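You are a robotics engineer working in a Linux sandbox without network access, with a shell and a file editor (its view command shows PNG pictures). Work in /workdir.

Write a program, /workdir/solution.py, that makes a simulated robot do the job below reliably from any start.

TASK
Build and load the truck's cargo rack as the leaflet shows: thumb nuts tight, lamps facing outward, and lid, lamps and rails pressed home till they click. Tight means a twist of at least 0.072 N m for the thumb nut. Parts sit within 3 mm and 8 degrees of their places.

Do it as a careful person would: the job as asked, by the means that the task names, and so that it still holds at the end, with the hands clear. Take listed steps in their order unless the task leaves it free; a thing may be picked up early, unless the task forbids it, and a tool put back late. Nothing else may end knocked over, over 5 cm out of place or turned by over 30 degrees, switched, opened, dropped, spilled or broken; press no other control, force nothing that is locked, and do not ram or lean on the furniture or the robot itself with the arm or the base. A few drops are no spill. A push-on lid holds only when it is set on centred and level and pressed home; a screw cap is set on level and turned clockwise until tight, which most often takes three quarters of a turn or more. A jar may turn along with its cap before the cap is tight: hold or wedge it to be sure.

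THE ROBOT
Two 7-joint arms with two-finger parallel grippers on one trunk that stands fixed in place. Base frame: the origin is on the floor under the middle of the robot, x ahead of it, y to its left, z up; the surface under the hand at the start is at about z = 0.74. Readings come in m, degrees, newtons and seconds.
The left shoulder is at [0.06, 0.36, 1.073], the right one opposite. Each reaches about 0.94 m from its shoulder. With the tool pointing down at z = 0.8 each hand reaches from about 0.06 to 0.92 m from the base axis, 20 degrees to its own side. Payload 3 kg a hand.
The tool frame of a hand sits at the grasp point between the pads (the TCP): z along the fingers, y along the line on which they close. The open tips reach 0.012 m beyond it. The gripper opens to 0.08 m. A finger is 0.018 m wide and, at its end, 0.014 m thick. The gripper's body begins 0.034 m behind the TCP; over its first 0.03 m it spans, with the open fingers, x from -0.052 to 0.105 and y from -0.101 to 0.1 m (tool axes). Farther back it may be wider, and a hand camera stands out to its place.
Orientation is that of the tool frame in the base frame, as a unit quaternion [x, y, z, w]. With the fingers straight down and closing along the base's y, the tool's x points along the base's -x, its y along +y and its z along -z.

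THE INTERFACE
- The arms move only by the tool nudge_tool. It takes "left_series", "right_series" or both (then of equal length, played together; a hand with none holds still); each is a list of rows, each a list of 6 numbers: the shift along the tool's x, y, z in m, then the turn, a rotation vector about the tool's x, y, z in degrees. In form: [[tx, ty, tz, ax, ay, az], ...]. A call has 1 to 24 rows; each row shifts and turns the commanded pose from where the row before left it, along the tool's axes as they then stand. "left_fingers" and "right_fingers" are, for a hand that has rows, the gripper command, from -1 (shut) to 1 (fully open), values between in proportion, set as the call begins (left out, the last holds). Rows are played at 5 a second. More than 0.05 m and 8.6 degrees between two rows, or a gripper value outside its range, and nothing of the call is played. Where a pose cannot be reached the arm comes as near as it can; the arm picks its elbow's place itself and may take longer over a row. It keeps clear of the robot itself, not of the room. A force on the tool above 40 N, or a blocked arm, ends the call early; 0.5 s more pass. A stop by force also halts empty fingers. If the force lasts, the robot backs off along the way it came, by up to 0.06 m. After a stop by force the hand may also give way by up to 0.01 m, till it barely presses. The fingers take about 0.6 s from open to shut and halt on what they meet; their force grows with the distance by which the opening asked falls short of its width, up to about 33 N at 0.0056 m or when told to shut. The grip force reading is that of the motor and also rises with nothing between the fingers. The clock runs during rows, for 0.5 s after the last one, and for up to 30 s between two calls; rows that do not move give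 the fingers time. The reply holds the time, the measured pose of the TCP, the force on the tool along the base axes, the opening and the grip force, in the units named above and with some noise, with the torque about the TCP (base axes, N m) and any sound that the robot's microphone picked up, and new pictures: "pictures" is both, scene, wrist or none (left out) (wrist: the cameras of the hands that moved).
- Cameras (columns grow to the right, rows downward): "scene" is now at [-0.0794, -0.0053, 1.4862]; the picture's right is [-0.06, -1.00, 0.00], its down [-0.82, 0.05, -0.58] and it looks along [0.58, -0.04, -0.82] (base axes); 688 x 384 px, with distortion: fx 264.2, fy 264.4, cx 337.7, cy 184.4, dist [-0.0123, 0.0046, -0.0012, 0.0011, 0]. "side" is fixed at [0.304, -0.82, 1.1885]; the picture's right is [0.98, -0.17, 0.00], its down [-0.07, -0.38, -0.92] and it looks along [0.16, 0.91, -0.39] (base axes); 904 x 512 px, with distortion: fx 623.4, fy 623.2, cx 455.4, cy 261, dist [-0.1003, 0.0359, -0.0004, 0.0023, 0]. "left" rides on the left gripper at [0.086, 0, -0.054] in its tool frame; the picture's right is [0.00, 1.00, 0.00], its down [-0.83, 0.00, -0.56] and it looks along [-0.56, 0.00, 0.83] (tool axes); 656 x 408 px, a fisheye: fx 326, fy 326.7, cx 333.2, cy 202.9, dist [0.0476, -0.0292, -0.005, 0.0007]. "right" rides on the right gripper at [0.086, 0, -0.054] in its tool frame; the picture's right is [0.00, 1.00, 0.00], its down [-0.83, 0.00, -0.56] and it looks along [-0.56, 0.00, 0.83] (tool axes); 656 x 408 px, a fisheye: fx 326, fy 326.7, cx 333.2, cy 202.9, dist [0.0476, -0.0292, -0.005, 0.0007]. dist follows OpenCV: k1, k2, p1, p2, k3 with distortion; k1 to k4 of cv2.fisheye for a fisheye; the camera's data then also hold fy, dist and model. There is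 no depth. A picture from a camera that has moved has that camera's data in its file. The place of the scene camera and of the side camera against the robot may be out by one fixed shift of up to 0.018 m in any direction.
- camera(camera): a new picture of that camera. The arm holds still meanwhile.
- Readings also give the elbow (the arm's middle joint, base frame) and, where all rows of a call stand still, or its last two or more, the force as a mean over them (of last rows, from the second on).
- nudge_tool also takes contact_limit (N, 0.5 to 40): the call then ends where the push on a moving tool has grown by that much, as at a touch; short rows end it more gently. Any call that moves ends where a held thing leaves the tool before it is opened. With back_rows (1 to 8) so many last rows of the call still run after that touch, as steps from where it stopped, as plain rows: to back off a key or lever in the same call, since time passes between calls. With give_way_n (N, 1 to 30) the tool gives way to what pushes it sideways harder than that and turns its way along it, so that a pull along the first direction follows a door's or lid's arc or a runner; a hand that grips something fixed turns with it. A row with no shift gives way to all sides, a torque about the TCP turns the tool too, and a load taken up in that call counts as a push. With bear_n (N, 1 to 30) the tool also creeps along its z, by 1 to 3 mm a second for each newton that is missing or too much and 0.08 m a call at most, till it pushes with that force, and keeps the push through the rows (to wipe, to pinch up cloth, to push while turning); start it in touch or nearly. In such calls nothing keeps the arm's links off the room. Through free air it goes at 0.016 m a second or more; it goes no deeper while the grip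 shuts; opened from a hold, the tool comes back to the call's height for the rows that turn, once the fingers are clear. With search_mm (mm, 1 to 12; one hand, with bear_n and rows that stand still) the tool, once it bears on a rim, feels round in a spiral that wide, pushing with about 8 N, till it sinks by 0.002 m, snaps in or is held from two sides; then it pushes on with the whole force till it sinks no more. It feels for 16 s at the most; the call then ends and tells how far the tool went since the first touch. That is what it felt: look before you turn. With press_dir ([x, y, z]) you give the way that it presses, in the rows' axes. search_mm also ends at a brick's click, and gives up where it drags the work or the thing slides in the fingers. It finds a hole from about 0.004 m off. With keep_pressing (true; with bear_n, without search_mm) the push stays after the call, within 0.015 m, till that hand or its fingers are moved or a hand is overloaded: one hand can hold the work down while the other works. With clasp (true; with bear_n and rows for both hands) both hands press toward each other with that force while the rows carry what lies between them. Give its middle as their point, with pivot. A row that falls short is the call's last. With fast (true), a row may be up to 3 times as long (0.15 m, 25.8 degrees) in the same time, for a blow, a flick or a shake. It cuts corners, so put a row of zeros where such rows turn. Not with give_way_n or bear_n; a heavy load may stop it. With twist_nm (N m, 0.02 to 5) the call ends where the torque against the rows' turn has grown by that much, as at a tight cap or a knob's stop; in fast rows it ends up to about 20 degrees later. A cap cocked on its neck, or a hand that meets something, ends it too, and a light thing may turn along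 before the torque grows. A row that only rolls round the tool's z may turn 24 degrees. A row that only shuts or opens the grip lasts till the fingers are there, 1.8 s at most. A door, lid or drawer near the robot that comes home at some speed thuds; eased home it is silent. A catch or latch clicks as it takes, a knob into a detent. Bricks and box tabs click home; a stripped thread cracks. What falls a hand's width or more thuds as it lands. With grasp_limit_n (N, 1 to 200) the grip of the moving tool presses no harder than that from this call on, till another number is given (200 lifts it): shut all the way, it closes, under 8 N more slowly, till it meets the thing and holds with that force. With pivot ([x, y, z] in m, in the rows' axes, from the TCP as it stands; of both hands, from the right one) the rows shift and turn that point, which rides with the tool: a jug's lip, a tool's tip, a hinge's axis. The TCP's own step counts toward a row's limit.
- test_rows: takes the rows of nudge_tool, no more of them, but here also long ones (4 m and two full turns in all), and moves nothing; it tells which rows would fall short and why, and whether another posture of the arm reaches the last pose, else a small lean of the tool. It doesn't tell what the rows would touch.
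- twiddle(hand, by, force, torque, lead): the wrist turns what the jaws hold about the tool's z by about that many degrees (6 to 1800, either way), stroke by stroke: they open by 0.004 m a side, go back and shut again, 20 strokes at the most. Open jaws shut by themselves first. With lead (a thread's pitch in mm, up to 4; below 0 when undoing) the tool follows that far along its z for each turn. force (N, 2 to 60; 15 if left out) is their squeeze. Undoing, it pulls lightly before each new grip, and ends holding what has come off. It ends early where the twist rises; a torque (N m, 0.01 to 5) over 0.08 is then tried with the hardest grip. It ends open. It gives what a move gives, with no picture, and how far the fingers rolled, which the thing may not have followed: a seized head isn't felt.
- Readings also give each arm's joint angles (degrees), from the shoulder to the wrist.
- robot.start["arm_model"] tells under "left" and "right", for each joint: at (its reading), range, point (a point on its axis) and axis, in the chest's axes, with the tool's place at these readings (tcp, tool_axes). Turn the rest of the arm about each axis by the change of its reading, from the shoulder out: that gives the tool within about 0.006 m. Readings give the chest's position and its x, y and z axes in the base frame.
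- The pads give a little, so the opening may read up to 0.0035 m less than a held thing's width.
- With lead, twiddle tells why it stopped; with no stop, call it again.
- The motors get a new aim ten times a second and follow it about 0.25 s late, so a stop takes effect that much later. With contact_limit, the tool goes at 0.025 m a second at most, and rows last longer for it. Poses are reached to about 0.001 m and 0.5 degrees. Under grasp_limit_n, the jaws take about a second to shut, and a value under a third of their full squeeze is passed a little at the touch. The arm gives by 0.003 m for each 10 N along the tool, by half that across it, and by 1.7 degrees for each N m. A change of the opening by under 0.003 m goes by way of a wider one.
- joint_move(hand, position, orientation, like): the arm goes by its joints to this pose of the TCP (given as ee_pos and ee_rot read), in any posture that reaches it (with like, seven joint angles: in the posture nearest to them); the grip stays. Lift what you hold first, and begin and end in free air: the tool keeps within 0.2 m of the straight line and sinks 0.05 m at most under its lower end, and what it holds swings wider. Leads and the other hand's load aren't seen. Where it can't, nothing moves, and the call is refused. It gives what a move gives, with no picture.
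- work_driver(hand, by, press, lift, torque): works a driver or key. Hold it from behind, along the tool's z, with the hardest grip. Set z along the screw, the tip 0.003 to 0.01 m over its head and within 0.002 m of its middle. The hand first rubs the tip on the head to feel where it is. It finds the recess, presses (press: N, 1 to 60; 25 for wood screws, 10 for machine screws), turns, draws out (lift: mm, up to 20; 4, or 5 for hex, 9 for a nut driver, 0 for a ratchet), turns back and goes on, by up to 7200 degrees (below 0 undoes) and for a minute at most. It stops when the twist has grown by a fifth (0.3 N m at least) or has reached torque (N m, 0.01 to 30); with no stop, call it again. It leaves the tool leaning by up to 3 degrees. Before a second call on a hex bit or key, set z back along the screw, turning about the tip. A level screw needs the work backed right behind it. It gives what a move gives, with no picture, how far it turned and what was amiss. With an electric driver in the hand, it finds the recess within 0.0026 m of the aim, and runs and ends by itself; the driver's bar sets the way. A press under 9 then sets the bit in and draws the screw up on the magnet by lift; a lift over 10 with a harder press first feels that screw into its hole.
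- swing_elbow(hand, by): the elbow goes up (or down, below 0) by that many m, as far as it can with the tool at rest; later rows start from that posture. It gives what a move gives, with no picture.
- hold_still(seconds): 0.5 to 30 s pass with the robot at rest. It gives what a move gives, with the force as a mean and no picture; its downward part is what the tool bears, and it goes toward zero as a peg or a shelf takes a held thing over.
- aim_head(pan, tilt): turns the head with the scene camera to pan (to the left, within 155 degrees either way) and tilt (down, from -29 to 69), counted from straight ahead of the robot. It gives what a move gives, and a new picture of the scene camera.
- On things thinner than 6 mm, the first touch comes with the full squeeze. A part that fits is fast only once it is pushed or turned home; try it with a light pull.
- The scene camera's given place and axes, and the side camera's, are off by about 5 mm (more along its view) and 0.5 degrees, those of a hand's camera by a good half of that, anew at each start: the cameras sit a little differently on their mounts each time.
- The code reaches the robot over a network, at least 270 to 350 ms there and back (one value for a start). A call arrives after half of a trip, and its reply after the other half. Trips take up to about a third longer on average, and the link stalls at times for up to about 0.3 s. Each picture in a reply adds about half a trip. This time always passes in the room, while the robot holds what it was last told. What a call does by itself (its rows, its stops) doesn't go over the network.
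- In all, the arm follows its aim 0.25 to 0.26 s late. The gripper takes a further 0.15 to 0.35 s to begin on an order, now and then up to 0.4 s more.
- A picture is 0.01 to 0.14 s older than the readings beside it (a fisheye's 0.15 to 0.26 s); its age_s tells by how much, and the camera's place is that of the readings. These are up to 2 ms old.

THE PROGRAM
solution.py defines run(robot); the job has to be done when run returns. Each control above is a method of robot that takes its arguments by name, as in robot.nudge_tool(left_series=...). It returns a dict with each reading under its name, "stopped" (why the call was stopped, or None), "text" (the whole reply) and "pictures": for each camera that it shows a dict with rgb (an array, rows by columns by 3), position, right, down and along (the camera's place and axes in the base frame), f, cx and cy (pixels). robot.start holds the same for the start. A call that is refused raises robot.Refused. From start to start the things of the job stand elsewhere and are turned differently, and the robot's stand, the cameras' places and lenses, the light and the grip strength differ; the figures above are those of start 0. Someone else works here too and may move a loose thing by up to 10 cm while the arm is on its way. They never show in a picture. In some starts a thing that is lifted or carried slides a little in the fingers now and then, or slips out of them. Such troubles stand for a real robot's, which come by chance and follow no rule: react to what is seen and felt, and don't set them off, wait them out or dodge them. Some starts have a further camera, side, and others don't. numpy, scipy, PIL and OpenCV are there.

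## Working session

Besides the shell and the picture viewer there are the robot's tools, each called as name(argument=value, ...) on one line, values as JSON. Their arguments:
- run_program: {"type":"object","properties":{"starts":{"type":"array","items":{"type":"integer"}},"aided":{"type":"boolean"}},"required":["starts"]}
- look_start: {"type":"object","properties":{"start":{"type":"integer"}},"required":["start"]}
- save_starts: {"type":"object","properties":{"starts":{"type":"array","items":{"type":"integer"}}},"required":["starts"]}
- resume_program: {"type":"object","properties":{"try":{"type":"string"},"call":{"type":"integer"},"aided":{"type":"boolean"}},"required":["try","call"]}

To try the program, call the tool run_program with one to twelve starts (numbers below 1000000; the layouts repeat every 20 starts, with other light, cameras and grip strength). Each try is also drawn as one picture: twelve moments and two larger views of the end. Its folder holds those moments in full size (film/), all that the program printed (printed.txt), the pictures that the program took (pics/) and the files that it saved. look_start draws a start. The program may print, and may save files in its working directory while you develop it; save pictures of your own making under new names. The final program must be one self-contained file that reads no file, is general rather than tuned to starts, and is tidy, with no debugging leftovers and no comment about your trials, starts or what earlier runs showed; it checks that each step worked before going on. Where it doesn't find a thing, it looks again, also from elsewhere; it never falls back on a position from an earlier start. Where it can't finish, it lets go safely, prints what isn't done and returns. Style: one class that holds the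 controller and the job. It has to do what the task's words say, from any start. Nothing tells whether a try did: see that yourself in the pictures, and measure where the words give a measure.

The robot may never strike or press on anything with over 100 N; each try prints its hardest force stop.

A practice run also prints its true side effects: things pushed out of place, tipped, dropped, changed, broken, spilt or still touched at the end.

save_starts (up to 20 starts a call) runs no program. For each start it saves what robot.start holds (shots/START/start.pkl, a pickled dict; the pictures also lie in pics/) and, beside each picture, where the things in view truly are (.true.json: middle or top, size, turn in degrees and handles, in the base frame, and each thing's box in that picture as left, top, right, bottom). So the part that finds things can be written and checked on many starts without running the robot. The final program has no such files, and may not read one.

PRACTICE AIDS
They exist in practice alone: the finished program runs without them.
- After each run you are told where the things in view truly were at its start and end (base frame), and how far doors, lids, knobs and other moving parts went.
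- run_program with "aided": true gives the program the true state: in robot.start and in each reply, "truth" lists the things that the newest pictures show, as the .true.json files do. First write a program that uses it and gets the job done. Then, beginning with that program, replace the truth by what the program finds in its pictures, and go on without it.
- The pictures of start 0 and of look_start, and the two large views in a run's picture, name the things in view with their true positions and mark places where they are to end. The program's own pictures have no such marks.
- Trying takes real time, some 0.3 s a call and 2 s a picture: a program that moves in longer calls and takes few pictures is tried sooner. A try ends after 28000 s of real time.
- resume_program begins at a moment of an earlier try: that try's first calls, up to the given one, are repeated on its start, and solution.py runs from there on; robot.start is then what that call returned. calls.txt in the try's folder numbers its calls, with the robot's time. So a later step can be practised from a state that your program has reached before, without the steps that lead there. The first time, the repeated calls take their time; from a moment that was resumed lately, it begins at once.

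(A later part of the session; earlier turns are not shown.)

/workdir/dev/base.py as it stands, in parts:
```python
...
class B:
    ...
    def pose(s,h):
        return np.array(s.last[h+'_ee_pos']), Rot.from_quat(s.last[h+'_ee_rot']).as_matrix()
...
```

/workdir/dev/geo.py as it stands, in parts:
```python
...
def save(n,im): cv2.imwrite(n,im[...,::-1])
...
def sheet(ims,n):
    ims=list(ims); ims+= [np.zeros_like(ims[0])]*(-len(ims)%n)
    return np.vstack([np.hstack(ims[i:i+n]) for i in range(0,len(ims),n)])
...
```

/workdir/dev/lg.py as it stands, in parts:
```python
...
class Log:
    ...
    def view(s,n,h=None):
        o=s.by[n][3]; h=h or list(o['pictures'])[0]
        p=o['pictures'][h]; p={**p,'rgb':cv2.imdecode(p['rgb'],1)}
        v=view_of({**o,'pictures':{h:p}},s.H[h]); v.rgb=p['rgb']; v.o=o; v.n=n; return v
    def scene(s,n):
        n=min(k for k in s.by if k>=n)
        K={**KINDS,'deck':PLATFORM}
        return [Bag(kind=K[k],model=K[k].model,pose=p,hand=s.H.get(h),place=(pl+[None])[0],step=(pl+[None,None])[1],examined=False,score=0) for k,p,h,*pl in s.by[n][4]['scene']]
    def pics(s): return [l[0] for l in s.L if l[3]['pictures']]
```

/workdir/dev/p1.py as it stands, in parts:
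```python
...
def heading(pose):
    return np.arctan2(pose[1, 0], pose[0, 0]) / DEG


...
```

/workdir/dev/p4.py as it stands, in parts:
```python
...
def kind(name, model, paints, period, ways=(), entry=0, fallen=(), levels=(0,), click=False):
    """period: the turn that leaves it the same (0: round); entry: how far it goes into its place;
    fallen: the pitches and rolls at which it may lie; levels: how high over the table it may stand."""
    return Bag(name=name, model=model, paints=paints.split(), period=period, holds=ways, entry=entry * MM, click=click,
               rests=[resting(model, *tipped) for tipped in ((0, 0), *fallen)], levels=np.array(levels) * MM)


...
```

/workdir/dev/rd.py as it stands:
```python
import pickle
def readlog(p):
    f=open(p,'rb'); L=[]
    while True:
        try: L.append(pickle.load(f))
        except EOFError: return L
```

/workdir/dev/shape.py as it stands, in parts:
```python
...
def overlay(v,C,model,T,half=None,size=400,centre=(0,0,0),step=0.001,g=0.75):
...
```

```bash
cd /workdir/dev; cat p3.py; cat wrap.py which.py x0.py sm.py ed.py lg.py dv.py
```

```text
# ---------------------------------------------------------------- finding things

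CELL = 0.003
TABLE = np.moveaxis(np.mgrid[0.2:0.93:CELL, -0.54:0.6:CELL, 0:1][..., 0], 0, -1)


def new_thing(kind, pose):
    """A part in a hand has that hand; one that is mounted has its step and its place on the deck."""
    return Bag(kind=kind, model=kind.model, pose=pose, score=0, hand=None, step=None, place=None,
               examined=False, doubtful=False, steady=True, rolled=0)


def middle_of(thing):
    return apply(thing.pose, thing.model.middle)


def best_first(things):
    return sorted(things, key=lambda thing: -thing.score)


def best_views(views, thing, count):
    """The nearest views that show a thing well inside the picture and clear of the fingers."""
    def distance(view):
        middle = apply(seen_pose(view, thing), thing.model.middle)
        uv = pixels(view, middle)
        plain = in_picture(view, uv, 25) and (uv[1] < 265 or abs(uv[0] - view.centre[0]) < 80)
        return norm(middle) + (0 if plain else 1)
    return [view for view in sorted(views, key=distance)[:count] if distance(view) < 1]


def patch(view, thing, scene, room=1.0):
    """What a picture shows round a thing, and what the rest of the scene would show there."""
    middle = apply(seen_pose(view, thing), thing.model.middle)
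    half = (room * thing.model.radius + 5 * MM) / norm(middle)
    marks = np.linspace(-half, half, int(np.clip(2 * half * view.focal[0], 16, 40 + 500 * thing.model.radius)))
    right = unit(np.cross([0, 1, 0], middle))
    rays = unit(unit(middle) + marks[:, None] * right + marks[:, None, None] * np.cross(unit(middle), right))
    uv = pixels(view, rays)
    blur = max(0.6, 0.9 / ((marks[1] - marks[0]) * view.focal[0]))
    rest = trace(view, [t for t in [*view.fingers, *scene] if t is not thing], rays.reshape(-1, 3))
    return Bag(view=view, rays=rays, seen=features(sample(view.image, uv)), rest=rest, blur=blur,
               valid=in_picture(view, uv))


def merit(patches, thing):
    """How much better the pictures are explained with a thing than without it, up to 1."""
    gain, stake = 0, 1e-6
    for p in patches:
        colour, depth = trace(p.view, [thing], p.rays.reshape(-1, 3), p.rest)
        near = cv2.dilate((depth < p.rest[1]).reshape(p.valid.shape).astype(np.uint8), np.ones((7, 7))) * p.valid
        with_it, without = (unlike(p.seen, features(cv2.GaussianBlur(c.reshape(p.rays.shape), (0, 0), p.blur)))
                            for c in (colour, p.rest[0]))
        gain += ((without - with_it) * near).sum()
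        stake += ((np.maximum(without, with_it) + 0.05) * near).sum()
    return gain / stake


def over_table(view, cells, steep=0.6):
    """Which cells over the table a picture shows, their rays, their distances and their features."""
    eye = eye_pose(view)
    seen = apply(inv(eye), cells)
    far, uv = norm(seen, axis=-1), pixels(view, seen)
    shown = in_picture(view, uv) & (eye[2, 3] - cells[..., 2] > steep * far)
    column, row = np.rint(uv[shown]).astype(int).T
    return shown, unit(seen[shown]), far[shown], features(view.image[row, column])


def evidence(views, scene, paints, cells):
    """For each cell, how much better one of the paints explains the pictures than the scene does."""
    total, count = np.zeros((2, *cells.shape[:2]), np.float32)
    wanted = features(0.95 * np.array([[PAINTS[paint]] for paint in paints]))
    for view in views:
        shown, rays, far, seen = over_table(view, cells)
        colour, depth = trace(view, [*view.fingers, *scene], rays)
        free = depth > far - 5 * MM
        off = unlike(seen, wanted).min(0)
        total[shown] += (unlike(seen, features(colour)) - off) * (1 - off) * free
        count[shown] += free
    return total / (count + 0.3)


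def peaks(field, length, width):
    """Cells and headings where an oblong of that size stands out from all four of its sides, best first."""
    radius = np.hypot(length, width) / 2
    marks = np.arange(-int(radius / CELL) - 5, int(radius / CELL) + 6) * CELL
    yaws = np.arange(0, 180, min(30, 6 * MM / radius / DEG))
    scores = []
    for yaw in yaws * DEG:
        u = marks[:, None] * np.cos(yaw) + marks * np.sin(yaw)
        v = marks * np.cos(yaw) - marks[:, None] * np.sin(yaw)
        within = abs(u) < length / 2, abs(v) < width / 2
        shapes = [within[0] & within[1]]
        shapes += [within[1] & (abs(s * u - length / 2 - 9 * MM) < 4 * MM) for s in (-1, 1)]
        shapes += [within[0] & (abs(s * v - width / 2 - 9 * MM) < 4 * MM) for s in (-1, 1)]
        inside, *sides = (cv2.filter2D(field, -1, (k / k.sum()).astype(np.float32)) for k in shapes)
        scores.append(np.minimum(2 * inside, inside - np.max(sides, 0)))
    score, turn = np.max(scores, 0), np.argmax(scores, 0)
    cells = zip(*np.nonzero((score == ndimage.maximum_filter(score, 9)) & (score > 0.03)))
    return [(cell, yaws[turn[cell]]) for cell in sorted(cells, key=lambda cell: -score[cell])]


def settle(thing, starts, views, scene, limits, reach):
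    """Fits a thing from several poses and keeps the best. Returns how well it agrees, up to 1."""
    thing.pose = starts[0]
    if not views:
        return 0
    middles = [apply(seen_pose(views[0], t), t.model.middle) for t in [thing, *scene]]
    scene = [t for t, middle in zip(scene, middles[1:])
             if norm(middle - middles[0]) < t.model.radius + thing.model.radius + 0.05]
    patches = [patch(view, thing, scene) for view in views]
    for reaches, keep in (((reach, reach, 0.6 * reach), 3), ((0.6 * reach, 3, 2, 2), 1)):
        results = []
        for start in starts:
            thing.pose = start
            share = fit([(view, thing) for view in views], [(thing, limits)], scene, reaches)
            results.append(((share + merit(patches, thing)) / 2, thing.pose))
        scores, starts = zip(*sorted(results, key=lambda result: -result[0])[:keep])
    thing.pose = starts[0]
    return scores[0]


def discover(kind, tries, views, scene, ground, rest, limits):
    """Things of a kind that rest on the ground in that way and that the scene doesn't hold yet, best first."""
    size = np.ptp(apply(rest, kind.model.corners), axis=0)
    turns = np.arange(0, 360 if tilt(rest) else kind.period or 1, 45 if kind.model.radius < 0.04 else 180)
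    found = []
    field = evidence(views, scene, kind.paints, ground + [0, 0, 0.7 * size[2]])
    for cell, yaw in [peak for peak in peaks(field, *size[:2]) if np.isfinite(ground[peak[0]][2])][:tries]:
        starts = [frame(ground[cell], yaw + turn) @ rest for turn in turns]
        thing = new_thing(kind, starts[0])
        seen = best_views(views, thing, 4)
        thing.score = settle(thing, starts, seen, scene + found, limits, 6 + 40 * kind.model.radius)
        thing.score *= min(len(seen) / 2, 1)
        if thing.score > 0.2:
            found.append(thing)
    return best_first(found)


def tumbled(kind, views, scene, ground):
    """The likeliest pose of a part that leans on other things, any way up, found by a narrowing random search."""
    cells = ground + np.arange(0.008, 0.05, 0.01)[:, None, None, None] * [0, 0, 1]
    blur = np.median(np.ptp(kind.model.corners, axis=0)) / 4 / CELL
    field = np.array([ndimage.gaussian_filter(evidence(views, scene, kind.paints, level), blur) for level in cells])
    centre = np.nan_to_num(cells.reshape(-1, 3)[field.argmax()]) - [0, 0, 4 * MM]
    middle, chance = frame(kind.model.middle), np.random.default_rng(0)
    thing = new_thing(kind, frame(centre) @ inv(middle))
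    patches = [patch(view, thing, scene, 1.4) for view in views]

    def fitness(pose):
        thing.pose = pose
        return merit(patches, thing)

    poses = [thing.pose] * 30
    for shift, turn in ((3, 120), (4, 25), (3, 15), (2, 8)):
        steps = chance.normal(size=(12, 30, 6)) * spread(shift, turn)
        poses += [pose @ middle @ twist(step) @ inv(middle) for row in steps for pose, step in zip(poses, row)]
        poses = sorted(poses, key=fitness)[-30:]
    thing.score = settle(thing, poses[::-2], views, scene, spread(4, 12), 7)
    return thing


def table_top(views, table):
    """The cells of the table, with no height where they lie off it, and points on the leaflets."""
    cells = TABLE + [0, 0, table]
    white, wood, count = np.zeros((3, *TABLE.shape[:2]))
    for view in views:
        shown, rays, far, hue = over_table(view, cells, 0.5)
        free = trace(view, view.fingers, rays)[1] > far
        white[shown] += free & (hue[:, 1] - hue[:, 0] > 0.15) & (hue[:, 2] > -0.05)
        wood[shown] += free & (norm(hue[:, :2], axis=1) < 0.12)
        count[shown] += free
    bare = ndimage.binary_opening(wood > 0.6 * count, iterations=2)
    near = ndimage.binary_fill_holes(ndimage.maximum_filter(bare, 37))
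    cells[~ndimage.minimum_filter(near, 35), 2] = np.nan
    return cells, leaflets(white > 0.7 * count, wood > 0.6 * count, table)


def leaflets(white, wood, table):
    """Points on the leaflets, which lean back from a line where white meets the wood."""
    foot = (np.roll(white, -2, 0) & np.roll(wood, 2, 0)).astype(np.uint8)
    lines = cv2.HoughLinesP(foot, 1, DEG, 30, minLineLength=int(0.15 / CELL), maxLineGap=int(0.06 / CELL))
    points = [np.zeros((0, 3))]
    for line in [] if lines is None else lines[:, 0]:
        a, b = sorted((TABLE[line[1], line[0]], TABLE[line[3], line[2]]), key=lambda end: end[1])
        along = unit(b - a)
        if along[1] > 0.6:
            slope = np.cross(along, [0, 0, 0.5]) + [0, 0, 0.87]
            s, t = np.meshgrid(np.arange(-0.01, norm(b - a) + 0.015, 0.01), np.arange(0, 0.33, 0.01))
            points.append(a + [0, 0, table] + s.reshape(-1, 1) * along + t.reshape(-1, 1) * slope)
    return np.unique(np.round(np.concatenate(points) / 0.006), axis=0) * 0.006


# ======== dev wrapper
import pickle, time, traceback, os
LOG = []; LINES = []; JOB = [None]; T0 = time.time()
def fmt(a):
    if isinstance(a, (float, np.floating)): return '%.4g' % a
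    if isinstance(a, np.ndarray): return '[' + ' '.join('%.3g' % x if abs(x) > 0.095 or x == 0 else '%.2f' % x for x in a.ravel()) + ']'
    return str(a)
def note(*a):
    LINES.append('      ## ' + ' '.join(fmt(x) for x in a)); open('trace.txt', 'a').write(LINES[-1] + '\n')
def state():
    j = JOB[0]
    return dict(mounts={h.name: h.camera.pose for h in j.hands}, table=j.table,
                scene=[(t.kind.name, t.pose, t.hand.name if t.hand else None, t.place, t.step) for t in j.scene])
class Spy:
    def __init__(s, robot): s.r = robot; s.start = robot.start; s.Refused = robot.Refused; s.n = 0; s.f = open('log.pkl', 'wb')
    def __getattr__(s, name):
        def call(**kw):
            st = state(); s.n += 1
            o = getattr(s.r, name)(**kw)
            hs = [h for h in ('left', 'right') if h + '_series' in kw or kw.get('hand') == h]; h = hs[0] if hs else 'left'
            known = set(s.start) | {'stopped', 'left_mean force', 'right_mean force'}
            extra = [l.replace('the force on the tool changed by as much as was asked; the commanded pose now lies on the row\'s line, as far along as the tool got', 'CONTACT') for l in o['text'].split('\n') if l.split(':')[0] not in known and 'joints allow' not in l]
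            opt = {k: (len(v) if 'series' in k else np.round(v, 2).tolist() if not isinstance(v, (str, bool)) else v) for k, v in kw.items() if v is not False and not (k == 'pictures' and v == 'none')}
            line = '%d t%.0f/%.0f %s %s' % (s.n, o.get('time', 0), time.time() - T0, name[:5], ' '.join('%s=%s' % (k.replace('_series', '').replace('left_', '').replace('right_', '')[:7], v) for k, v in opt.items()))
            if h + '_ee_pos' in o:
                line += ' -> %s F%s M%s w%.1f q3,7=%s' % (np.round(np.array(o[h + '_ee_pos']) * 1000, 1).tolist(), o.get(h + '_mean force', o[h + '_ft_force']), o[h + '_moment'], o[h + '_gripper_width'] * 1000, [round(o[h + '_joint angles'][k]) for k in (2, 6)])
            open('trace.txt', 'a').write(line.replace(', ', ',') + (' | ' + ' | '.join(extra) if extra else '') + '\n')
            pics = {c: {**p, 'rgb': cv2.imencode('.png', p['rgb'])[1]} for c, p in o['pictures'].items()}
            pickle.dump((s.n, name, kw, {**o, 'pictures': pics}, st), s.f); s.f.flush()
            return o
        return call
def run(robot):
    spy = Spy(robot); job = JOB[0] = RackBuilder(spy)
    try:
        DEV(job, robot)
    except Exception:
        print(traceback.format_exc()[-700:])
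    pickle.dump((spy.n + 1, 'end', {}, {'pictures': {}}, state()), spy.f); spy.f.close()
def WHICH(robot):
    T = {0: (0.6218, 0.6374), 1: (0.6686, 0.4539), 2: (0.5021, 0.4587), 3: (0.5247, 0.4838), 4: (0.5999, 0.5411), 5: (0.4812, 0.652), 6: (0.6142, 0.5371), 7: (0.5973, 0.6482), 8: (0.5936, 0.5829), 9: (0.482, 0.4765), 10: (0.4961, 0.6318), 11: (0.5716, 0.4386), 12: (0.5514, 0.5325), 13: (0.6477, 0.5582), 14: (0.4813, 0.4671), 15: (0.6219, 0.5444), 16: (0.5461, 0.5283), 17: (0.6388, 0.4744), 18: (0.6081, 0.5462), 19: (0.478, 0.5588)}
    return min(T, key=lambda s: abs(T[s][0] - robot.start["left_ee_pos"][0]) + abs(T[s][1] - robot.start["right_ee_pos"][0]))
def DEV(job, robot):
    job.build()
"""one line per part from trace.txt;  sm.py [-q] RUN...   (-q: only lines with something unusual)"""
import sys,re,glob
def nums(s): return [float(x) for x in re.findall(r'-?\d+\.?\d*(?:e-?\d+)?',s)]
def v(a,idx): return ','.join('%.1f'%a[i] for i in idx)
Q='-q' in sys.argv
for f in [f for run in sys.argv[1:] if run[0]!='-' for f in sorted(glob.glob('/workdir/runs/%s/trace.txt'%run))]:
    out=['== '+f.split('/')[-2]]; n=0; sb=0; fin=[]
    for l in open(f):
        l=l.strip()
        if not l.startswith('##'):
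            n=int(l.split()[0])
            for w in ('thud','pop','crack'):
                if 'heard' in l and w in l.split('heard')[1]: out[-1]+=' '+w.upper()
            continue
        k,*r=l[3:].split(' ',1); r=r[0] if r else ''; a=nums(r)
        if k=='PART':
            m=re.match(r'(.*) (left|right) (\S+)',r); out.append('%3d %-6s %s c%.0f'%(n+1,m[1].split()[-1][:6] if 'can' not in m[1] else m[1][:5],m[2][0],float(m[3]))+(' TILT%.0f'%a[-3] if a[-3]>1 else '')+(' lean%.0f>%.0f'%(a[-2],a[-1]) if abs(a[-2])+abs(a[-1])>1 else ''))
        elif k=='look': out[-1]+=' L%.2f'%a[0]+('(%s)'%v(a,(1,2,6)) if max(abs(a[1]),abs(a[2]),abs(a[6])/3)>2 else '')
        elif k=='grip': out[-1]+=' G%.1f'%a[0]+('(%s)'%v(a,(1,2,3)) if max(map(abs,a[1:4]))>2 else '')
        elif k=='deck': out[-1]+=' D%.2f'%a[0]+('(%s)'%v(a,(1,2,6)) if max(abs(a[1]),abs(a[2]),abs(a[6])*2)>2 else '')
        elif k=='held': out[-1]+=' H%.2f'%a[0]+(' SLID%.2f(%s)'%(a[7],v(a,(8,9,10))) if a[7]>a[0]+0.05 else '')
        elif k=='at':
            s=' @%s%s'%(v(a,(0,1,2)),'*'*int(a[6]))
            if not out[-1].endswith(s): out[-1]+=s
        elif k=='check':
            if ' C0' in out[-1][-30:] or ' C-' in out[-1][-30:] or fin or out[-1].count(' D')>=3 and 'rail' in out[-1] and ' C' in out[-1]: fin.append('%s %.2f'%(r.split(']')[1].split()[-1][:4],a[0]))
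            else: out[-1]+=' C%.2f'%a[0]+('(%s)'%v(a,(1,2,3,6)) if max(abs(a[1]),abs(a[2]),abs(a[3]),abs(a[6])/2)>2 else '')
        elif k=='screwed': out[-1]+=' S'+r
        elif k=='SETBACK':
            out[-1]+=' !!%d %s'%(n,r[:60]); sb+=1
            if sb>5: break
        elif k in('known','found','sweep'): pass
        elif k in('guess','examine'): out.append('      %d %s %s'%(n,k.upper(),r))
        else: out[-1]+=' %s:%s'%(k.upper(),r[:100])
    if Q: out=[o for i,o in enumerate(out) if i==0 or re.search('!!|SLID|POP|THUD|CRACK|GUESS|EXAMINE|TILT|PRESS| c[2-9]\\d|[LHCD]0\\.[012]',o) or o.count(' H')>1]
    print('\n'.join(out)+('\n   final: '+', '.join(fin) if fin else ''))
"""tiny edit helper: sub(file, old, new)"""
def sub(f, old, new, n=1):
    s = open('/workdir/dev/' + f).read()
    assert s.count(old) >= 1 and (n == 0 or s.count(old) == n), (f, s.count(old), old)
    open('/workdir/dev/' + f, 'w').write(s.replace(old, new))
"""read dev logs back into views and scenes"""
from dv import *
from rd import readlog
def tl(o,h):
    p=frame(o[h+'_ee_pos']); p[:3,:3]=Rotation.from_quat(o[h+'_ee_rot']).as_matrix(); return p
class Log:
    def __init__(s,run):
        s.L=readlog(glob.glob('/workdir/runs/%s/log.pkl'%run)[0]); s.by={l[0]:l for l in s.L}
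        s.H={h:mkhand(h) for h in('left','right')}
        for h in s.H: s.H[h].camera.pose=s.L[-1][4]['mounts'][h]
    def view(s,n,h=None):
        o=s.by[n][3]; h=h or list(o['pictures'])[0]
        p=o['pictures'][h]; p={**p,'rgb':cv2.imdecode(p['rgb'],1)}
        v=view_of({**o,'pictures':{h:p}},s.H[h]); v.rgb=p['rgb']; v.o=o; v.n=n; return v
    def scene(s,n):
        n=min(k for k in s.by if k>=n)
        K={**KINDS,'deck':PLATFORM}
        return [Bag(kind=K[k],model=K[k].model,pose=p,hand=s.H.get(h),place=(pl+[None])[0],step=(pl+[None,None])[1],examined=False,score=0) for k,p,h,*pl in s.by[n][4]['scene']]
    def pics(s): return [l[0] for l in s.L if l[3]['pictures']]
"""dev helpers"""
import pickle,glob,sys,time
for f in ('p1','p2','p3','p4','p5'):
    try: exec(open('/workdir/dev/%s.py'%f).read())
    except FileNotFoundError: pass
from geo import save,sheet,label,gam
np.set_printoptions(precision=2,suppress=True,linewidth=200)
def mkhand(n): return Bag(name=n,camera=Bag(pose=MOUNT.copy()),wood=np.array([130,110,85.],np.float32))
def load(s,tags=('survey',)):
    f=glob.glob('/workdir/runs/00[67]_start%d/log.pkl'%s)[0]
    log,truth=pickle.load(open(f,'rb')); H={h:mkhand(h) for h in('left','right')}; V=[]
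    for t,o in log:
        for h,p in o['pictures'].items():
            if t in tags:
                v=view_of(o,H[h]); v.rgb=p['rgb']; v.tag=t; v.o=o; V.append(v)
    return H,V,truth
STARTS=[0,1,2,3,105,106,108,112,113,115,117,119]
def overlay(v,things,centre=None,half=None,size=400,g=0.75,scene=(),step=None):
    C=eye_pose(v); P=[]
    for t in things:
        G=seen_pose(v,t); X,_=outline(t.model,inv(G)[:3,3],step or (half/22 if half else 0.002)); c=apply(G,X)
        P.append(c[trace(v,[*things,*scene],unit(c))[1]>norm(c,axis=1)-0.0008])
    c=np.concatenate(P) if P else np.zeros((0,3))
    if half is None:
        k=size/656; im=cv2.resize(gam(v.rgb,g),None,fx=k,fy=k,interpolation=cv2.INTER_CUBIC); uv=(pixels(v,c)+.5)*k-.5
    else:
        o=apply(seen_pose(v,things[0]),things[0].model.middle) if centre is None else apply(inv(C),centre)
        a=unit(o); up=C[2,:3]; r=unit(np.cross(a,up)); d=np.cross(a,r)
        s=(np.arange(size)-size/2+.5)*2*half/size
        m=pixels(v,o+s[None,:,None]*r+s[:,None,None]*d).astype(np.float32)
        im=gam(cv2.remap(v.rgb,m[...,0],m[...,1],cv2.INTER_CUBIC),g)
        q=c*(norm(o)/(c@a))[:,None]; uv=np.c_[q@r,q@d]*size/2/half+size/2-.5
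    for u in uv:
        if np.all(abs(u)<5000): cv2.circle(im,(int(u[0]*16),int(u[1]*16)),10,(0,255,0),-1,cv2.LINE_AA,4)
    return im

MODELS={'cargo rack deck':DECK,'sand ladder':LADDER,'red jerry can':CANS['red'],'green jerry can':CANS['green'],'blue jerry can':CANS['blue'],'model cool box':BOX,'model gas bottle':BOTTLE,'model fire extinguisher':EXTINGUISHER,'model tool chest':CHEST,'thumb nut':NUT,'cool box lid':LID,'model spot lamp':LAMP}
def from_truth(t): return Bag(name=t['name'],model=MODELS[t['name']],pose=frame((*t['centre'][:2],t['foot_top_z'][0]),t['yaw']),hand=None)
```

```bash
cd /workdir/dev; python3 sm.py '016_start46' | cut -c1-260; grep -n -i "40 N\|force on the tool\|blocked" ../runs/016_start46/trace.txt | cut -c1-300 | head
```

```text
== 016_start46
      10 EXAMINE lamp [0.687 -0.21 0.753] [0.532 680 -199 754 1 -0.01 0.03]
 14 ladder l c4 L0.79 G-0.8 D0.64 H0.54 @-0.1,0.0,0.1 D0.67 C0.66
 25 ladder l c5 L0.80 G-1.0 D0.65 H0.50 @-0.9,-0.2,-1.9 D0.68 C0.37(0.9,0.7,2.1,-0.1)
 36 nut    l c4 L0.72 G-0.9 D0.60 H0.46 @-0.1,1.1,-4.7 D0.66 C0.55(0.5,-0.7,3.5,-0.9) S2186 D0.72(-2.1,-3.3,-3.2)
 93 nut    l c4 L0.65 G-0.9 D0.56 H0.49 @-0.5,0.1,-4.5 D0.63 C0.47(-0.1,0.6,4.0,-0.2) S2209 D0.69(-8.5,6.6,-17.6)
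156 blue   l c2 L0.67 G-0.3 D0.60 H0.25 @-0.2,1.0,-0.0 D0.68 C0.29
168 green  l c2 L0.59 G0.0 D0.66 H0.44 @-0.2,-0.7,-0.6 D0.72 C0.43 ELBOW:0.1348 ELBOW:0.02388 [0.133 0.06 -0.198 -0.00 0.00 0.00]
181 red c  l c2 L0.67 G0.1 D0.58 H0.36 @-1.0,-0.5,-0.3 D0.65 C0.47
192 box    l c1 L0.49 G-0.1 D0.66 H0.30 @-0.7,0.6,0.9 D0.71 C0.39
204 lid    r c6 L0.75 !!206 the hand met something above the lid D0.54
      218 EXAMINE lid [0.496 -0.227 0.748] [0.697 496 -226 748 -0.00 0.02 1] [0.599 496 -226 755 0.00 0.02 -1]
221 bottle r c0 L0.50 G-0.8
      232 EXAMINE gas bottle [0.424 0.07 0.764] [0.493 424 74.1 764 0.00 -0.00 1] [0.367 424 74.3 752 -0.04 -0.00 -0.999] [0.327 423 74.9 757 0.03 -0.02 -0.999]
236 lid    r c6 L0.78 G-1.0 D0.61 H0.57 @-0.5,-0.4,0.6* D0.61 C0.71 ELBOW:0.1462 ELBOW:0.06419 [-0.08 -0.722 0.603 -0.383 0.155 -0.00]
249 chest  r c7 lean15>15 L0.61 G-0.3 D0.56 H0.35 @0.3,0.2,-0.5 D0.55 C0.61(-0.2,-0.1,2.2,0.1)
260 exting r c1 L0.51 G-0.6 D0.53 H0.44 @-0.7,0.2,0.6 D0.55 C0.49
271 bottle r c0 L0.61 G-0.7 D0.57 H0.45 @0.2,-0.4,0.1 D0.56 C0.42
282 lamp   r c6 L0.62 G-1.5 D0.51 H0.42 @-0.9,0.1,-0.1* D0.60 C0.47
293 lamp   r c3 L0.61 G-1.4 D0.65 H0.38 @-0.4,0.4,-0.2* D0.62 C0.46
304 lamp   r c5 L0.54 G-1.2 D0.58 H0.37 @-1.0,-0.2,0.3* D0.58 C0.44
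315 lamp   r c21 TILT90 lean30>60 L0.47 G-0.8
      325 EXAMINE lamp [0.402 -0.33 0.757] [0.56 403 -331 758 0.01 -0.01 1]
328 lamp   r c4 L0.60 G-1.4 D0.59 H0.41 @0.1,0.1,-0.5* D0.65 C0.53
339 rail   r c0 L0.45 G0.2 D0.54 H0.42 SLID0.51(0.8,-0.1,-4.6) @-0.5,0.3,-1.2* D0.52 C0.41
350 rail   r c4 L0.45 G0.2 D0.50 H0.48 SLID0.57(2.1,-0.4,-5.1) @-0.7,0.1,-0.9* D0.51 C0.50 D0.48
   final: ladd 0.36, ladd 0.17, nut 0.30, nut 0.33, can 0.50, can 0.47, can 0.47, box 0.20, exti 0.41, rail 0.42, rail 0.40, lamp 0.48, lamp 0.48, lamp 0.55, ches 0.54, lid 0.61, bott 0.35, lamp 0.51
81:40 t148/440 nudge left=16 fast=True picture=wrist -> [571.1,3.4,814.5] F[-0.04,0.09,-0.26] M[-0.03,0.0,-0.06] w20.9 q3,7=[6,-51]
314:206 t580/1021 nudge right=11 contact=3 -> [468.9,-202.0,767.3] F[0.3,0.1,-0.3] M[0.03,0.0,-0.03] w46.6 q3,7=[27,54] | stops so far: 1, the hardest at 40 N | stopped in row 11 (right hand): the force on the tool passed its limit at 40 N (the readings are from after the stop); the commanded pose i
316:207 t581/1022 nudge right=2 fingers=0.31 -> [468.9,-202.0,767.2] F[0.13,-0.01,-0.03] M[0.01,0.02,0.0] w52.9 q3,7=[27,54] | stops so far: 1, the hardest at 40 N
317:208 t586/1026 nudge right=19 fast=True -> [460.7,-450.8,1299.5] F[-0.2,-0.6,0.4] M[-0.01,0.0,-0.01] w52.9 q3,7=[18,-20] | stops so far: 1, the hardest at 40 N
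318:209 t590/1032 nudge left=17 right=17 fast=True picture=wrist fingers=1 fingers=1 -> [519.1,328.2,1041.5] F[0.25,0.05,0.13] M[0.02,0.01,-0.02] w79.8 q3,7=[-14,4] | stops so far: 1, the hardest at 40 N
319:210 t594/1037 nudge left=10 right=10 fast=True picture=wrist fingers=1 fingers=1 -> [680.1,329.6,1041.9] F[-0.04,0.32,0.15] M[0.01,0.0,0.02] w79.8 q3,7=[-13,0] | stops so far: 1, the hardest at 40 N
320:211 t598/1043 nudge left=14 right=14 fast=True picture=wrist fingers=1 fingers=1 -> [360.7,330.9,1039.6] F[-0.04,0.07,0.15] M[0.0,0.02,0.01] w79.8 q3,7=[-11,10] | stops so far: 1, the hardest at 40 N
321:212 t601/1049 nudge left=12 right=12 fast=True picture=wrist fingers=1 fingers=1 -> [358.1,100.9,1039.3] F[-0.11,-0.14,0.17] M[-0.02,0.01,0.0] w79.8 q3,7=[6,31] | stops so far: 1, the hardest at 40 N
322:213 t605/1055 nudge left=10 right=10 fast=True picture=wrist fingers=1 fingers=1 -> [520.3,99.6,1040.2] F[0.14,-0.1,0.24] M[0.02,0.0,0.0] w79.8 q3,7=[2,24] | stops so far: 1, the hardest at 40 N
323:214 t608/1059 nudge left=10 right=10 fast=True picture=wrist fingers=1 fingers=1 -> [679.6,98.9,1039.8] F[0.2,-0.15,-0.2] M[-0.01,0.02,0.02] w79.8 q3,7=[0,21] | stops so far: 1, the hardest at 40 N
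```

```bash
cd /workdir/dev; python3 sm.py -q '016_start57' '016_start59' | cut -c1-260; awk '/^22[2-9] |^23[0-3] /{p=1} /^234 /{p=0} p' ../runs/016_start57/trace.txt | cut -c1-330
```

```text
== 016_start57
 21 ladder l c8 L0.80 G-1.3 D0.60 H0.39 @0.7,-0.7,-17.1 D0.58 H0.38 @-0.2,0.2,-4.1 D0.61 C0.41
 93 nut    r c6 L0.29 !!93 the thumb nut is not where it was D0.63
      105 EXAMINE thumb nut [0.305 0.315 0.748] [0.45 305 317 749 -0.01 0.01 1] [0.44 305 317 749 0.01 -0.01 1] [0.377 305 317 754 -0.02 0.01 -1] ELBOW:0.1146 ELBOW:0.04082 [0.368 0.157 0.00 0.02 -0.112 0.112]
109 nut    r c5 L0.29 G-0.6 D0.61 H0.44 @-1.0,0.3,-4.5 D0.63 C0.25(-0.1,0.6,3.4,0.0) D0.61 S2213 D0.66(-3.1,4.0,-7.6)
175 blue   l c2 L0.59 G-0.2(-2.3,1.0,-0.0) D0.60 H0.29 @-0.8,-0.6,0.4 D0.58
199 red c  l c2 L0.68 G0.0 !!203 stopped in row 14 (left hand): the held thing left the tool; D0.57
      215 EXAMINE red can [0.392 0.185 0.748] [0.655 392 185 749 -0.00 -1 -0.00] [0.56 393 185 749 0.01 1 -0.00] [0.296 391 187 754 0.984 0.167 0.06]
221 red c  r c13 TILT90 lean15>75 L0.51 G0.1(0.1,-0.4,2.5) !!230 the hand fell short of its goal D0.57
      243 EXAMINE red can [0.305 0.317 0.763] [0.586 305 317 763 0.01 -0.00 1] [0.387 300 321 760 1 0.03 -0.00] [0.36 300 321 759 -1 -0.03 -0.01] ELBOW:0.1206 ELBOW:0.0267 [0.02 0.501 -0.599 0.287 -0.15 0.00]
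247 red c  r c4 L0.66 G0.0(-2.1,-0.4,-0.0) D0.56 H0.33 SLID0.43(2.4,0.3,2.7) @-0.3,-0.7,-10.4 D0.60 H0.35 SLID0.55(1.4,0.2,3.6) @-1.2,-0.9,-1.0 D0.59
262 box    l c3 L0.48 G-0.4 D0.57 H0.28 @-1.0,-0.2,0.3 D0.59 ELBOW:0.1043 ELBOW:0.08627 [-0.00 -0.0996 -0.1 -0.00 0.00 -0.115]
310 bottle l c1 L0.44 G-0.1 D0.52 H0.23 @-0.3,0.3,-0.3 D0.57 ELBOW:0.1072 ELBOW:0.019 [-0.00 0.401 -0.399 -0.00 -0.00 0.344]
   final: nut 0.30, can 0.29, can 0.33, can 0.42, box 0.26, lid 0.70, ches 0.58, exti 0.50, bott 0.34, lamp 0.53, lamp 0.50, lamp 0.48, lamp 0.53, rail 0.51, rail 0.52, ladd 0.39, ladd 0.22, nut 0.37, can 0.51, can 0.46, box 0.21, lid 0.56, bott 0.33, exti 0.3
== 016_start59
151 blue   l c1 L0.64 G-0.1 D0.52 H0.23 @-0.2,-0.5,0.2 D0.61 C0.29
162 green  l c2 L0.71 G0.2 D0.57 H0.28 @-0.7,-0.1,-0.7 D0.59 C0.37(-0.8,-1.8,4.2,0.1)
173 red c  l c6 lean15>15 L0.55 G0.0 D0.61 H0.29 @-0.4,0.4,-0.7 D0.56 C0.41
285 rail   r c1 L0.46 G0.3 D0.44(-4.0,-2.1,-0.2) H0.41 SLID0.48(0.8,-0.1,-5.2) @-0.7,-0.5,-11.1 !!294 the hand fell short of its goal D0.39(4.0,2.2,0.3)
      310 EXAMINE rail [0.71 0.01 0.764] [0.379 710 11 765 0.00 -0.01 1] [0.362 710 6.4 765 -0.00 0.02 1] [0.03 662 34.4 771 0.01 0.16 0.987]
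313 rail   l c0 L0.43 G0.1 D0.37 H0.43 SLID0.49(0.2,0.0,-4.6) @0.9,0.4,-1.2* D0.46 C0.48
326 rail   r c7 L0.51 G0.1 D0.51 H0.40 SLID0.46(1.3,-0.1,-5.0) @1.0,0.4,-1.1* D0.52 C0.53 D0.43
   final: ladd 0.15, ladd 0.37, nut 0.29, nut 0.23, can 0.49, can 0.44, can 0.44, box 0.27, lid 0.63, bott 0.32, exti 0.37, rail 0.46, lamp 0.51, lamp 0.47, lamp 0.53, lamp 0.51, ches 0.53, rail 0.44
222 t695/1062 nudge right=3 -> [388.9,174.6,813.5] F[0.8,0.1,0.1] M[-0.01,-0.04,0.02] w44.7 q3,7=[23,-16]
223 t698/1066 nudge right=12 contact=3 -> [390.9,174.0,758.1] F[-0.4,0.6,0.1] M[0.0,0.01,0.01] w44.7 q3,7=[18,-15]
224 t700/1067 nudge right=2 fingers=-1.0 -> [391.1,173.9,758.2] F[-0.01,0.01,0.05] M[-0.04,-0.02,0.01] w34.3 q3,7=[18,-15]
      ## grip 0.1 [0.15 -0.389 2.47 0.04 -0.05 -0.18]
225 t705/1073 nudge right=20 fast=True -> [297.7,308.8,864.3] F[1.2,0.4,0.1] M[0.01,0.03,-0.02] w34.3 q3,7=[10,-26]
226 t707/1075 nudge right=4 -> [295.9,309.2,803.4] F[0.6,0.1,-0.6] M[0.03,0.02,0.05] w34.2 q3,7=[10,-23]
227 t709/1078 nudge right=6 contact=2.5 -> [298.7,310.5,778.7] F[0.0,0.3,0.2] M[-0.03,-0.01,-0.02] w34.2 q3,7=[10,-22] | stopped in row 6 (right hand): CONTACT
228 t711/1079 nudge right=2 fingers=-0.03 -> [297.8,310.4,778.7] F[0.29,0.17,0.08] M[0.0,0.02,0.0] w39.2 q3,7=[10,-22]
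229 t713/1080 nudge right=4 -> [298.0,311.2,864.7] F[0.4,-0.3,0.2] M[0.01,0.02,0.0] w39.2 q3,7=[11,-26]
230 t715/1084 nudge right=20 fast=True picture=wrist fingers=1.0 -> [299.3,311.6,865.0] F[0.7,0.6,0.5] M[-0.02,0.0,0.02] w79.7 q3,7=[16,-47] | right hand out of reach, approached as far as the arm can: row 6 (row 6: the arm would meet the other arm; short by 0.001 m and 15.0 degrees)
      ## SETBACK the hand fell short of its goal
231 t716/1085 nudge right=2 fingers=1.0 -> [299.5,311.6,865.1] F[-0.17,-0.24,-0.2] M[0.01,0.02,-0.02] w79.7 q3,7=[16,-47]
232 t718/1087 nudge right=22 fast=True -> [299.5,311.6,865.1] F[0.0,0.3,0.8] M[0.03,-0.02,-0.02] w79.7 q3,7=[16,-47] | right hand out of reach, approached as far as the arm can: row 1 (row 1: the arm would meet the other arm; short by 0.005 m and 1.0 degrees)
233 t721/1090 joint hand=right positio=[0.46,-0.45,1.3] orienta=[0,1,0,0] like=[-13,-25,0,110,0,95,-13] -> [459.9,-449.9,1300.1] F[0.1,1.1,1.0] M[0.0,0.01,0.0] w79.7 q3,7=[0,-12]
```

```bash
cd /workdir/dev; sed -n 305,316p ../runs/016_start46/trace.txt | cut -c1-600; echo; awk '/^28[4-9] |^29[0-6] /{p=1} /^297 /{p=0} p' ../runs/016_start59/trace.txt | cut -c1-360; grep -n "found" ../runs/016_start46/trace.txt | cut -c1-120
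```

```text
      ## deck 0.708 [0.09 0.04 -0.03 -0.00 -0.00 0.05]
      ## check 0.3854 [0.328 0.05 -0.837 0.189 -0.04 0.353] cool box
201 t570/1012 nudge left=18 fast=True -> [460.5,450.0,1302.8] F[-0.1,0.7,-0.5] M[-0.04,0.04,-0.01] w38.1 q3,7=[-19,-5]
202 t0/1012 test_ right=4 | every row is in reach
203 t0/1012 test_ right=10 | every row is in reach
      ## PART lid right 6.191 [0.468 -0.202 0.74] [0.00 0.00 0.07]
204 t575/1017 nudge right=17 fast=True picture=wrist fingers=0.16 -> [468.4,-204.0,864.1] F[0.21,0.11,0.1] M[0.02,-0.01,-0.02] w46.6 q3,7=[50,31]
      ## look 0.7513 [-0.119 -0.149 -0.00 -0.00 -0.00 -0.213]
205 t577/1018 nudge right=3 -> [469.3,-201.8,814.3] F[-1.1,0.6,-0.1] M[0.05,-0.02,0.01] w46.6 q3,7=[37,44]
206 t580/1021 nudge right=11 contact=3 -> [468.9,-202.0,767.3] F[0.3,0.1,-0.3] M[0.03,0.0,-0.03] w46.6 q3,7=[27,54] | stops so far: 1, the hardest at 40 N | stopped in row 11 (right hand): the force on the tool passed its limit at 40 N (the readings are from after the stop); the commanded pose is now the measured one
      ## SETBACK the hand met something above the lid
207 t581/1022 nudge right=2 fingers=0.31 -> [468.9,-202.0,767.2] F[0.13,-0.01,-0.03] M[0.01,0.02,0.0] w52.9 q3,7=[27,54] | stops so far: 1, the hardest at 40 N

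284 t0/1203 test_ right=10 | every row is in reach
      ## PART rail right 0.504 [0.71 0.01 0.745] [0.00 0.00 0.0957]
285 t732/1206 nudge right=11 fast=True picture=wrist fingers=-0.6 -> [711.1,10.6,864.0] F[0.26,0.07,0.03] M[-0.02,-0.02,0.04] w15.6 q3,7=[-3,-62]
      ## look 0.4636 [0.606 0.141 0.00 0.00 0.00 -0.09]
286 t734/1208 nudge right=3 -> [710.8,12.2,815.2] F[0.4,-0.1,-1.1] M[0.0,0.01,0.01] w15.6 q3,7=[-3,-61]
287 t736/1210 nudge right=7 contact=3 -> [710.6,10.0,784.6] F[-0.6,-0.1,0.8] M[0.0,0.01,0.03] w15.6 q3,7=[-2,-61]
288 t738/1211 nudge right=2 fingers=-1.0 -> [710.7,9.9,784.8] F[0.07,-0.11,0.11] M[0.0,0.0,0.03] w6.3 q3,7=[-2,-61]
      ## grip 0.3 [-0.671 0.685 0.147 -0.162 0.00 -0.01]
289 t741/1216 nudge right=12 picture=wrist -> [662.1,32.6,817.9] F[-0.04,0.34,-0.62] M[-0.01,0.01,-0.06] w6.2 q3,7=[-4,-53]
      ## deck 0.4382 [-3.96 -2.11 -1.2 0.01 -0.02 -0.216]
      ## held 0.4102 [0.474 -0.121 -2.66 0.146 0.795 -0.06] 0.4801 [0.797 -0.138 -5.16]
290 t756/1241 nudge right=2 -> [660.6,37.2,804.8] F[0.5,0.3,-0.9] M[0.01,-0.01,-0.01] w6.2 q3,7=[-3,-52]
291 t759/1246 nudge right=13 bear_n=6 give_wa=1 press_d=[0.01,-0.0,1.0] -> [660.9,37.5,801.5] F[0.06,-0.36,5.07] M[-0.01,-0.02,0.04] w6.2 q3,7=[-3,-52]
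292 t762/1251 nudge right=10 bear_n=16 give_wa=1 press_d=[0.0,-0.0,1.0] -> [660.9,37.6,801.5] F[-0.65,-0.46,14.51] M[-0.08,0.09,0.02] w6.2 q3,7=[-3,-52]
293 t765/1255 nudge right=10 bear_n=26 give_wa=1 press_d=[0.0,-0.0,1.0] -> [660.8,37.7,801.3] F[-1.15,-0.9,24.73] M[-0.1,0.12,-0.03] w6.2 q3,7=[-3,-52]
      ## at [-0.674 -0.53 -11.1 0.227 0.279 0.116] 0
294 t767/1259 nudge right=5 picture=wrist -> [656.3,33.9,807.4] F[-0.32,0.17,-0.11] M[-0.01,0.03,0.02] w6.2 q3,7=[-3,-52]
      ## SETBACK the hand fell short of its goal
295 t770/1261 nudge right=9 -> [711.0,10.9,805.5] F[-0.1,0.7,0.6] M[-0.05,-0.02,-0.01] w6.2 q3,7=[-1,-61]
296 t771/1263 nudge right=6 contact=2.5 -> [710.8,10.6,791.9] F[-0.4,-1.0,-0.2] M[-0.01,-0.03,-0.04] w6.2 q3,7=[-1,-61] | stopped in row 5 (right hand): CONTACT
7:      ## found sand ladder 0.715 [0.439 0.162 0.75] 86.78
8:      ## found sand ladder 0.6702 [0.377 0.166 0.75] 86.79
9:      ## found thumb nut 0.4355 [0.569 0.123 0.74] 167
10:      ## found thumb nut 0.3713 [0.424 0.07 0.74] 9.551
11:      ## found blue can 0.697 [0.723 0.153 0.74] 70.68
12:      ## found green can 0.6872 [0.597 0.188 0.74] 79.5
13:      ## found red can 0.6521 [0.649 0.197 0.74] 115
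14:      ## found cool box 0.5138 [0.386 -0.03 0.74] 80.35
15:      ## found lid 0.7453 [0.468 -0.202 0.74] 179.1
16:      ## found gas bottle 0.5108 [0.495 -0.267 0.74] 160.7
17:      ## found extinguisher 0.5865 [0.406 -0.213 0.74] 17.43
18:      ## found rail 0.5365 [0.697 -0.00 0.745] 95.55
19:      ## found rail 0.5242 [0.653 -0.01 0.745] 95.49
20:      ## found lamp 0.5845 [0.593 -0.263 0.74] 32.33
21:      ## found lamp 0.5693 [0.402 -0.33 0.74] 32.07
22:      ## found lamp 0.5374 [0.429 -0.155 0.74] 95.64
23:      ## found tool chest 0.6126 [0.559 -0.215 0.74] 120.5
```

```bash
cd /workdir/dev; cat > q1.py <<'E'
from lg import *
L=Log('016_start46')
v=L.view(204); sc=L.scene(205)
lid=[t for t in sc if t.kind.name=='lid'][0]
a=overlay(v,[t for t in sc if norm(t.pose[:2,3]-lid.pose[:2,3])<0.2],size=656)
ims=[a]
for n in L.pics():
    if 215<=n<=218:
        v=L.view(n); ims.append(overlay(v,[t for t in sc if norm(t.pose[:2,3]-lid.pose[:2,3])<0.2],size=656))
save('q1',sheet(ims,2))
for t in sc: print(t.kind.name,t.pose[:3,3]*1000,heading(t.pose))
E
sed -n 1,40p geo.py; python3 q1.py
```

```text
import numpy as np, cv2, pickle, json
def ray(p,uv):
    uv=np.asarray(uv,float).reshape(-1,1,2)
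    K=np.array([[p['f'],0,p['cx']],[0,p['fy'],p['cy']],[0,0,1]])
    d=np.array(p['dist'],float)
    n=(cv2.fisheye.undistortPoints(uv,K,d) if p['model']=='fisheye' else cv2.undistortPoints(uv,K,d)).reshape(-1,2)
    M=np.array([p['right'],p['down'],p['along']])
    v=np.c_[n,np.ones(len(n))]@M
    return v/np.linalg.norm(v,axis=1,keepdims=True)
def hit(p,uv,z):
    v=ray(p,uv); o=np.array(p['position'])
    return o+v*((z-o[2])/v[:,2])[:,None]
def tri(ps,uvs):
    A=np.zeros((3,3));b=np.zeros(3)
    for p,uv in zip(ps,uvs):
        v=ray(p,uv)[0];M=np.eye(3)-np.outer(v,v);A+=M;b+=M@np.array(p['position'])
    return np.linalg.solve(A,b)
def proj(p,X):
    X=np.asarray(X,float); sh=X.shape[:-1]
    M=np.array([p['right'],p['down'],p['along']])
    c=(X.reshape(-1,3)-np.array(p['position']))@M.T
    d=p['dist']
    if p['model']=='fisheye':
        r=np.hypot(c[:,0],c[:,1])+1e-12; t=np.arctan2(r,c[:,2]); t2=t*t
        s=t*(1+t2*(d[0]+t2*(d[1]+t2*(d[2]+t2*d[3]))))/r
        x,y=c[:,0]*s,c[:,1]*s
    else:
        a,b=c[:,0]/c[:,2],c[:,1]/c[:,2]; r2=a*a+b*b
        s=1+r2*(d[0]+r2*(d[1]+r2*d[4]))
        x=a*s+2*d[2]*a*b+d[3]*(r2+2*a*a); y=b*s+d[2]*(r2+2*b*b)+2*d[3]*a*b
    return np.stack([p['f']*x+p['cx'],p['fy']*y+p['cy']],-1).reshape(*sh,2)
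def plane(p,o,ex,ey,w,h,res):
    u,v=np.meshgrid((np.arange(w)-w/2+.5)*res,(np.arange(h)-h/2+.5)*res)
    X=np.array(o)+u[...,None]*np.array(ex)+v[...,None]*np.array(ey)
    m=proj(p,X).astype(np.float32)
    return cv2.remap(p['rgb'],m[...,0],m[...,1],cv2.INTER_CUBIC)
def save(n,im): cv2.imwrite(n,im[...,::-1])
def gam(i,g=0.7,k=1.1): return np.clip(255*(i/255.)**g*k,0,255).astype(np.uint8)
def crop(p,X,half=0.03,size=300):
    # perspective re-projection centred on X, uprightTraceback (most recent call last):
  File "/workdir/dev/q1.py", line 10, in <module>
    save('q1',sheet(ims,2))
    ~~~~^^^^^^^^^^^^^^^^^^^
  File "/workdir/dev/geo.py", line 37, in save
    def save(n,im): cv2.imwrite(n,im[...,::-1])
                    ~~~~~~~~~~~^^^^^^^^^^^^^^^^
cv2.error: OpenCV(4.12.0) /io/opencv/modules/imgcodecs/src/loadsave.cpp:1051: error: (-2:Unspecified error) could not find a writer for the specified extension in function 'imwrite_'
```

```bash
cd /workdir/dev; sed -i "s/save('q1',/save('..\/v\/q1.png',/" q1.py; python3 q1.py >/dev/null; cat > q2.py <<'E'
from lg import *
L=Log('016_start59')
for n in range(289,297):
    _,name,kw,o,st=L.by[n]
    r=np.array(kw['right_series'])
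    print(n,o['right_ee_pos'],o['right_ft_force'],o.get('right_mean force'),r.sum(0)*[1000,1000,1000,1,1,1],Rotation.from_quat(o['right_ee_rot']).as_euler('ZYX',degrees=True))
print(L.by[293][3]['text'])
E
python3 q2.py
```

```text
289 [0.6621, 0.0326, 0.8179] [-0.2, 0.8, -0.7] [-0.04, 0.34, -0.62] [-20.63  48.95 -32.88  -0.06   0.07   6.43] [-96.49   0.15 179.83]
290 [0.6606, 0.0372, 0.8048] [0.5, 0.3, -0.9] None [-4.22  2.26 13.96 -0.1  -0.72  0.28] [-96.65   0.55 179.72]
291 [0.6609, 0.0375, 0.8015] [0.0, -1.8, 6.7] [0.06, -0.36, 5.07] [0. 0. 0. 0. 0. 0.] [-96.97   0.15 179.83]
292 [0.6609, 0.0376, 0.8015] [-1.3, -1.2, 16.1] [-0.65, -0.46, 14.51] [0. 0. 0. 0. 0. 0.] [-96.9    0.23 179.74]
293 [0.6608, 0.0377, 0.8013] [-2.8, -1.8, 26.7] [-1.15, -0.9, 24.73] [0. 0. 0. 0. 0. 0.] [ -96.89    0.41 -179.94]
294 [0.6563, 0.0339, 0.8074] [0.1, 0.3, -0.2] [-0.32, 0.17, -0.11] [  0.35   0.57 -22.24  -0.23  -0.28  -0.12] [-96.9    0.29 179.49]
295 [0.711, 0.0109, 0.8055] [-0.1, 0.7, 0.6] None [ 19.43 -54.97  -0.28   0.29  -0.46  -6.77] [-90.33   0.73 179.59]
296 [0.7108, 0.0106, 0.7919] [-0.4, -1.0, -0.2] None [ 0.5   0.19 27.59  0.06 -0.02 -0.05] [-90.33   0.73 179.59]
time: 765.0
left_ee_pos: [0.4608, 0.4507, 1.3004]
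left_ee_rot: [0.001, 1.0, -0.001, -0.002]
left_ft_force: [-0.2, 0.4, 0.2]
left_mean force: [-0.13, -0.16, 0.17]
left_moment: [-0.02, -0.02, 0.03]
left_gripper_width: 0.0391
left_finger_force: 0.1
left_joint angles: [4.5, -24.6, -12.7, 109.3, -5.2, 95.0, -7.7]
left_elbow: [0.0031, 0.3843, 1.3949]
right_ee_pos: [0.6608, 0.0377, 0.8013]
right_ee_rot: [-0.663, 0.748, 0.002, 0.003]
right_ft_force: [-2.8, -1.8, 26.7]
right_mean force: [-1.15, -0.9, 24.73]
right_moment: [-0.1, 0.12, -0.03]
right_gripper_width: 0.0062
right_finger_force: 33.2
right_joint angles: [35.9, 50.5, -3.1, 82.9, 3.8, 46.5, -51.8]
right_elbow: [0.3019, -0.1906, 1.2065]
right joints allow a turn about the tool's z of: [190.0, -180.0]
chest position: [-0.0005, -0.0002, 1.0729]
chest axes: [[1.0, 0.0, 0.0006], [0.0, 1.0, 0.0001], [-0.0006, -0.0001, 1.0]]
head pan, tilt: [7.6, 50.0]
```

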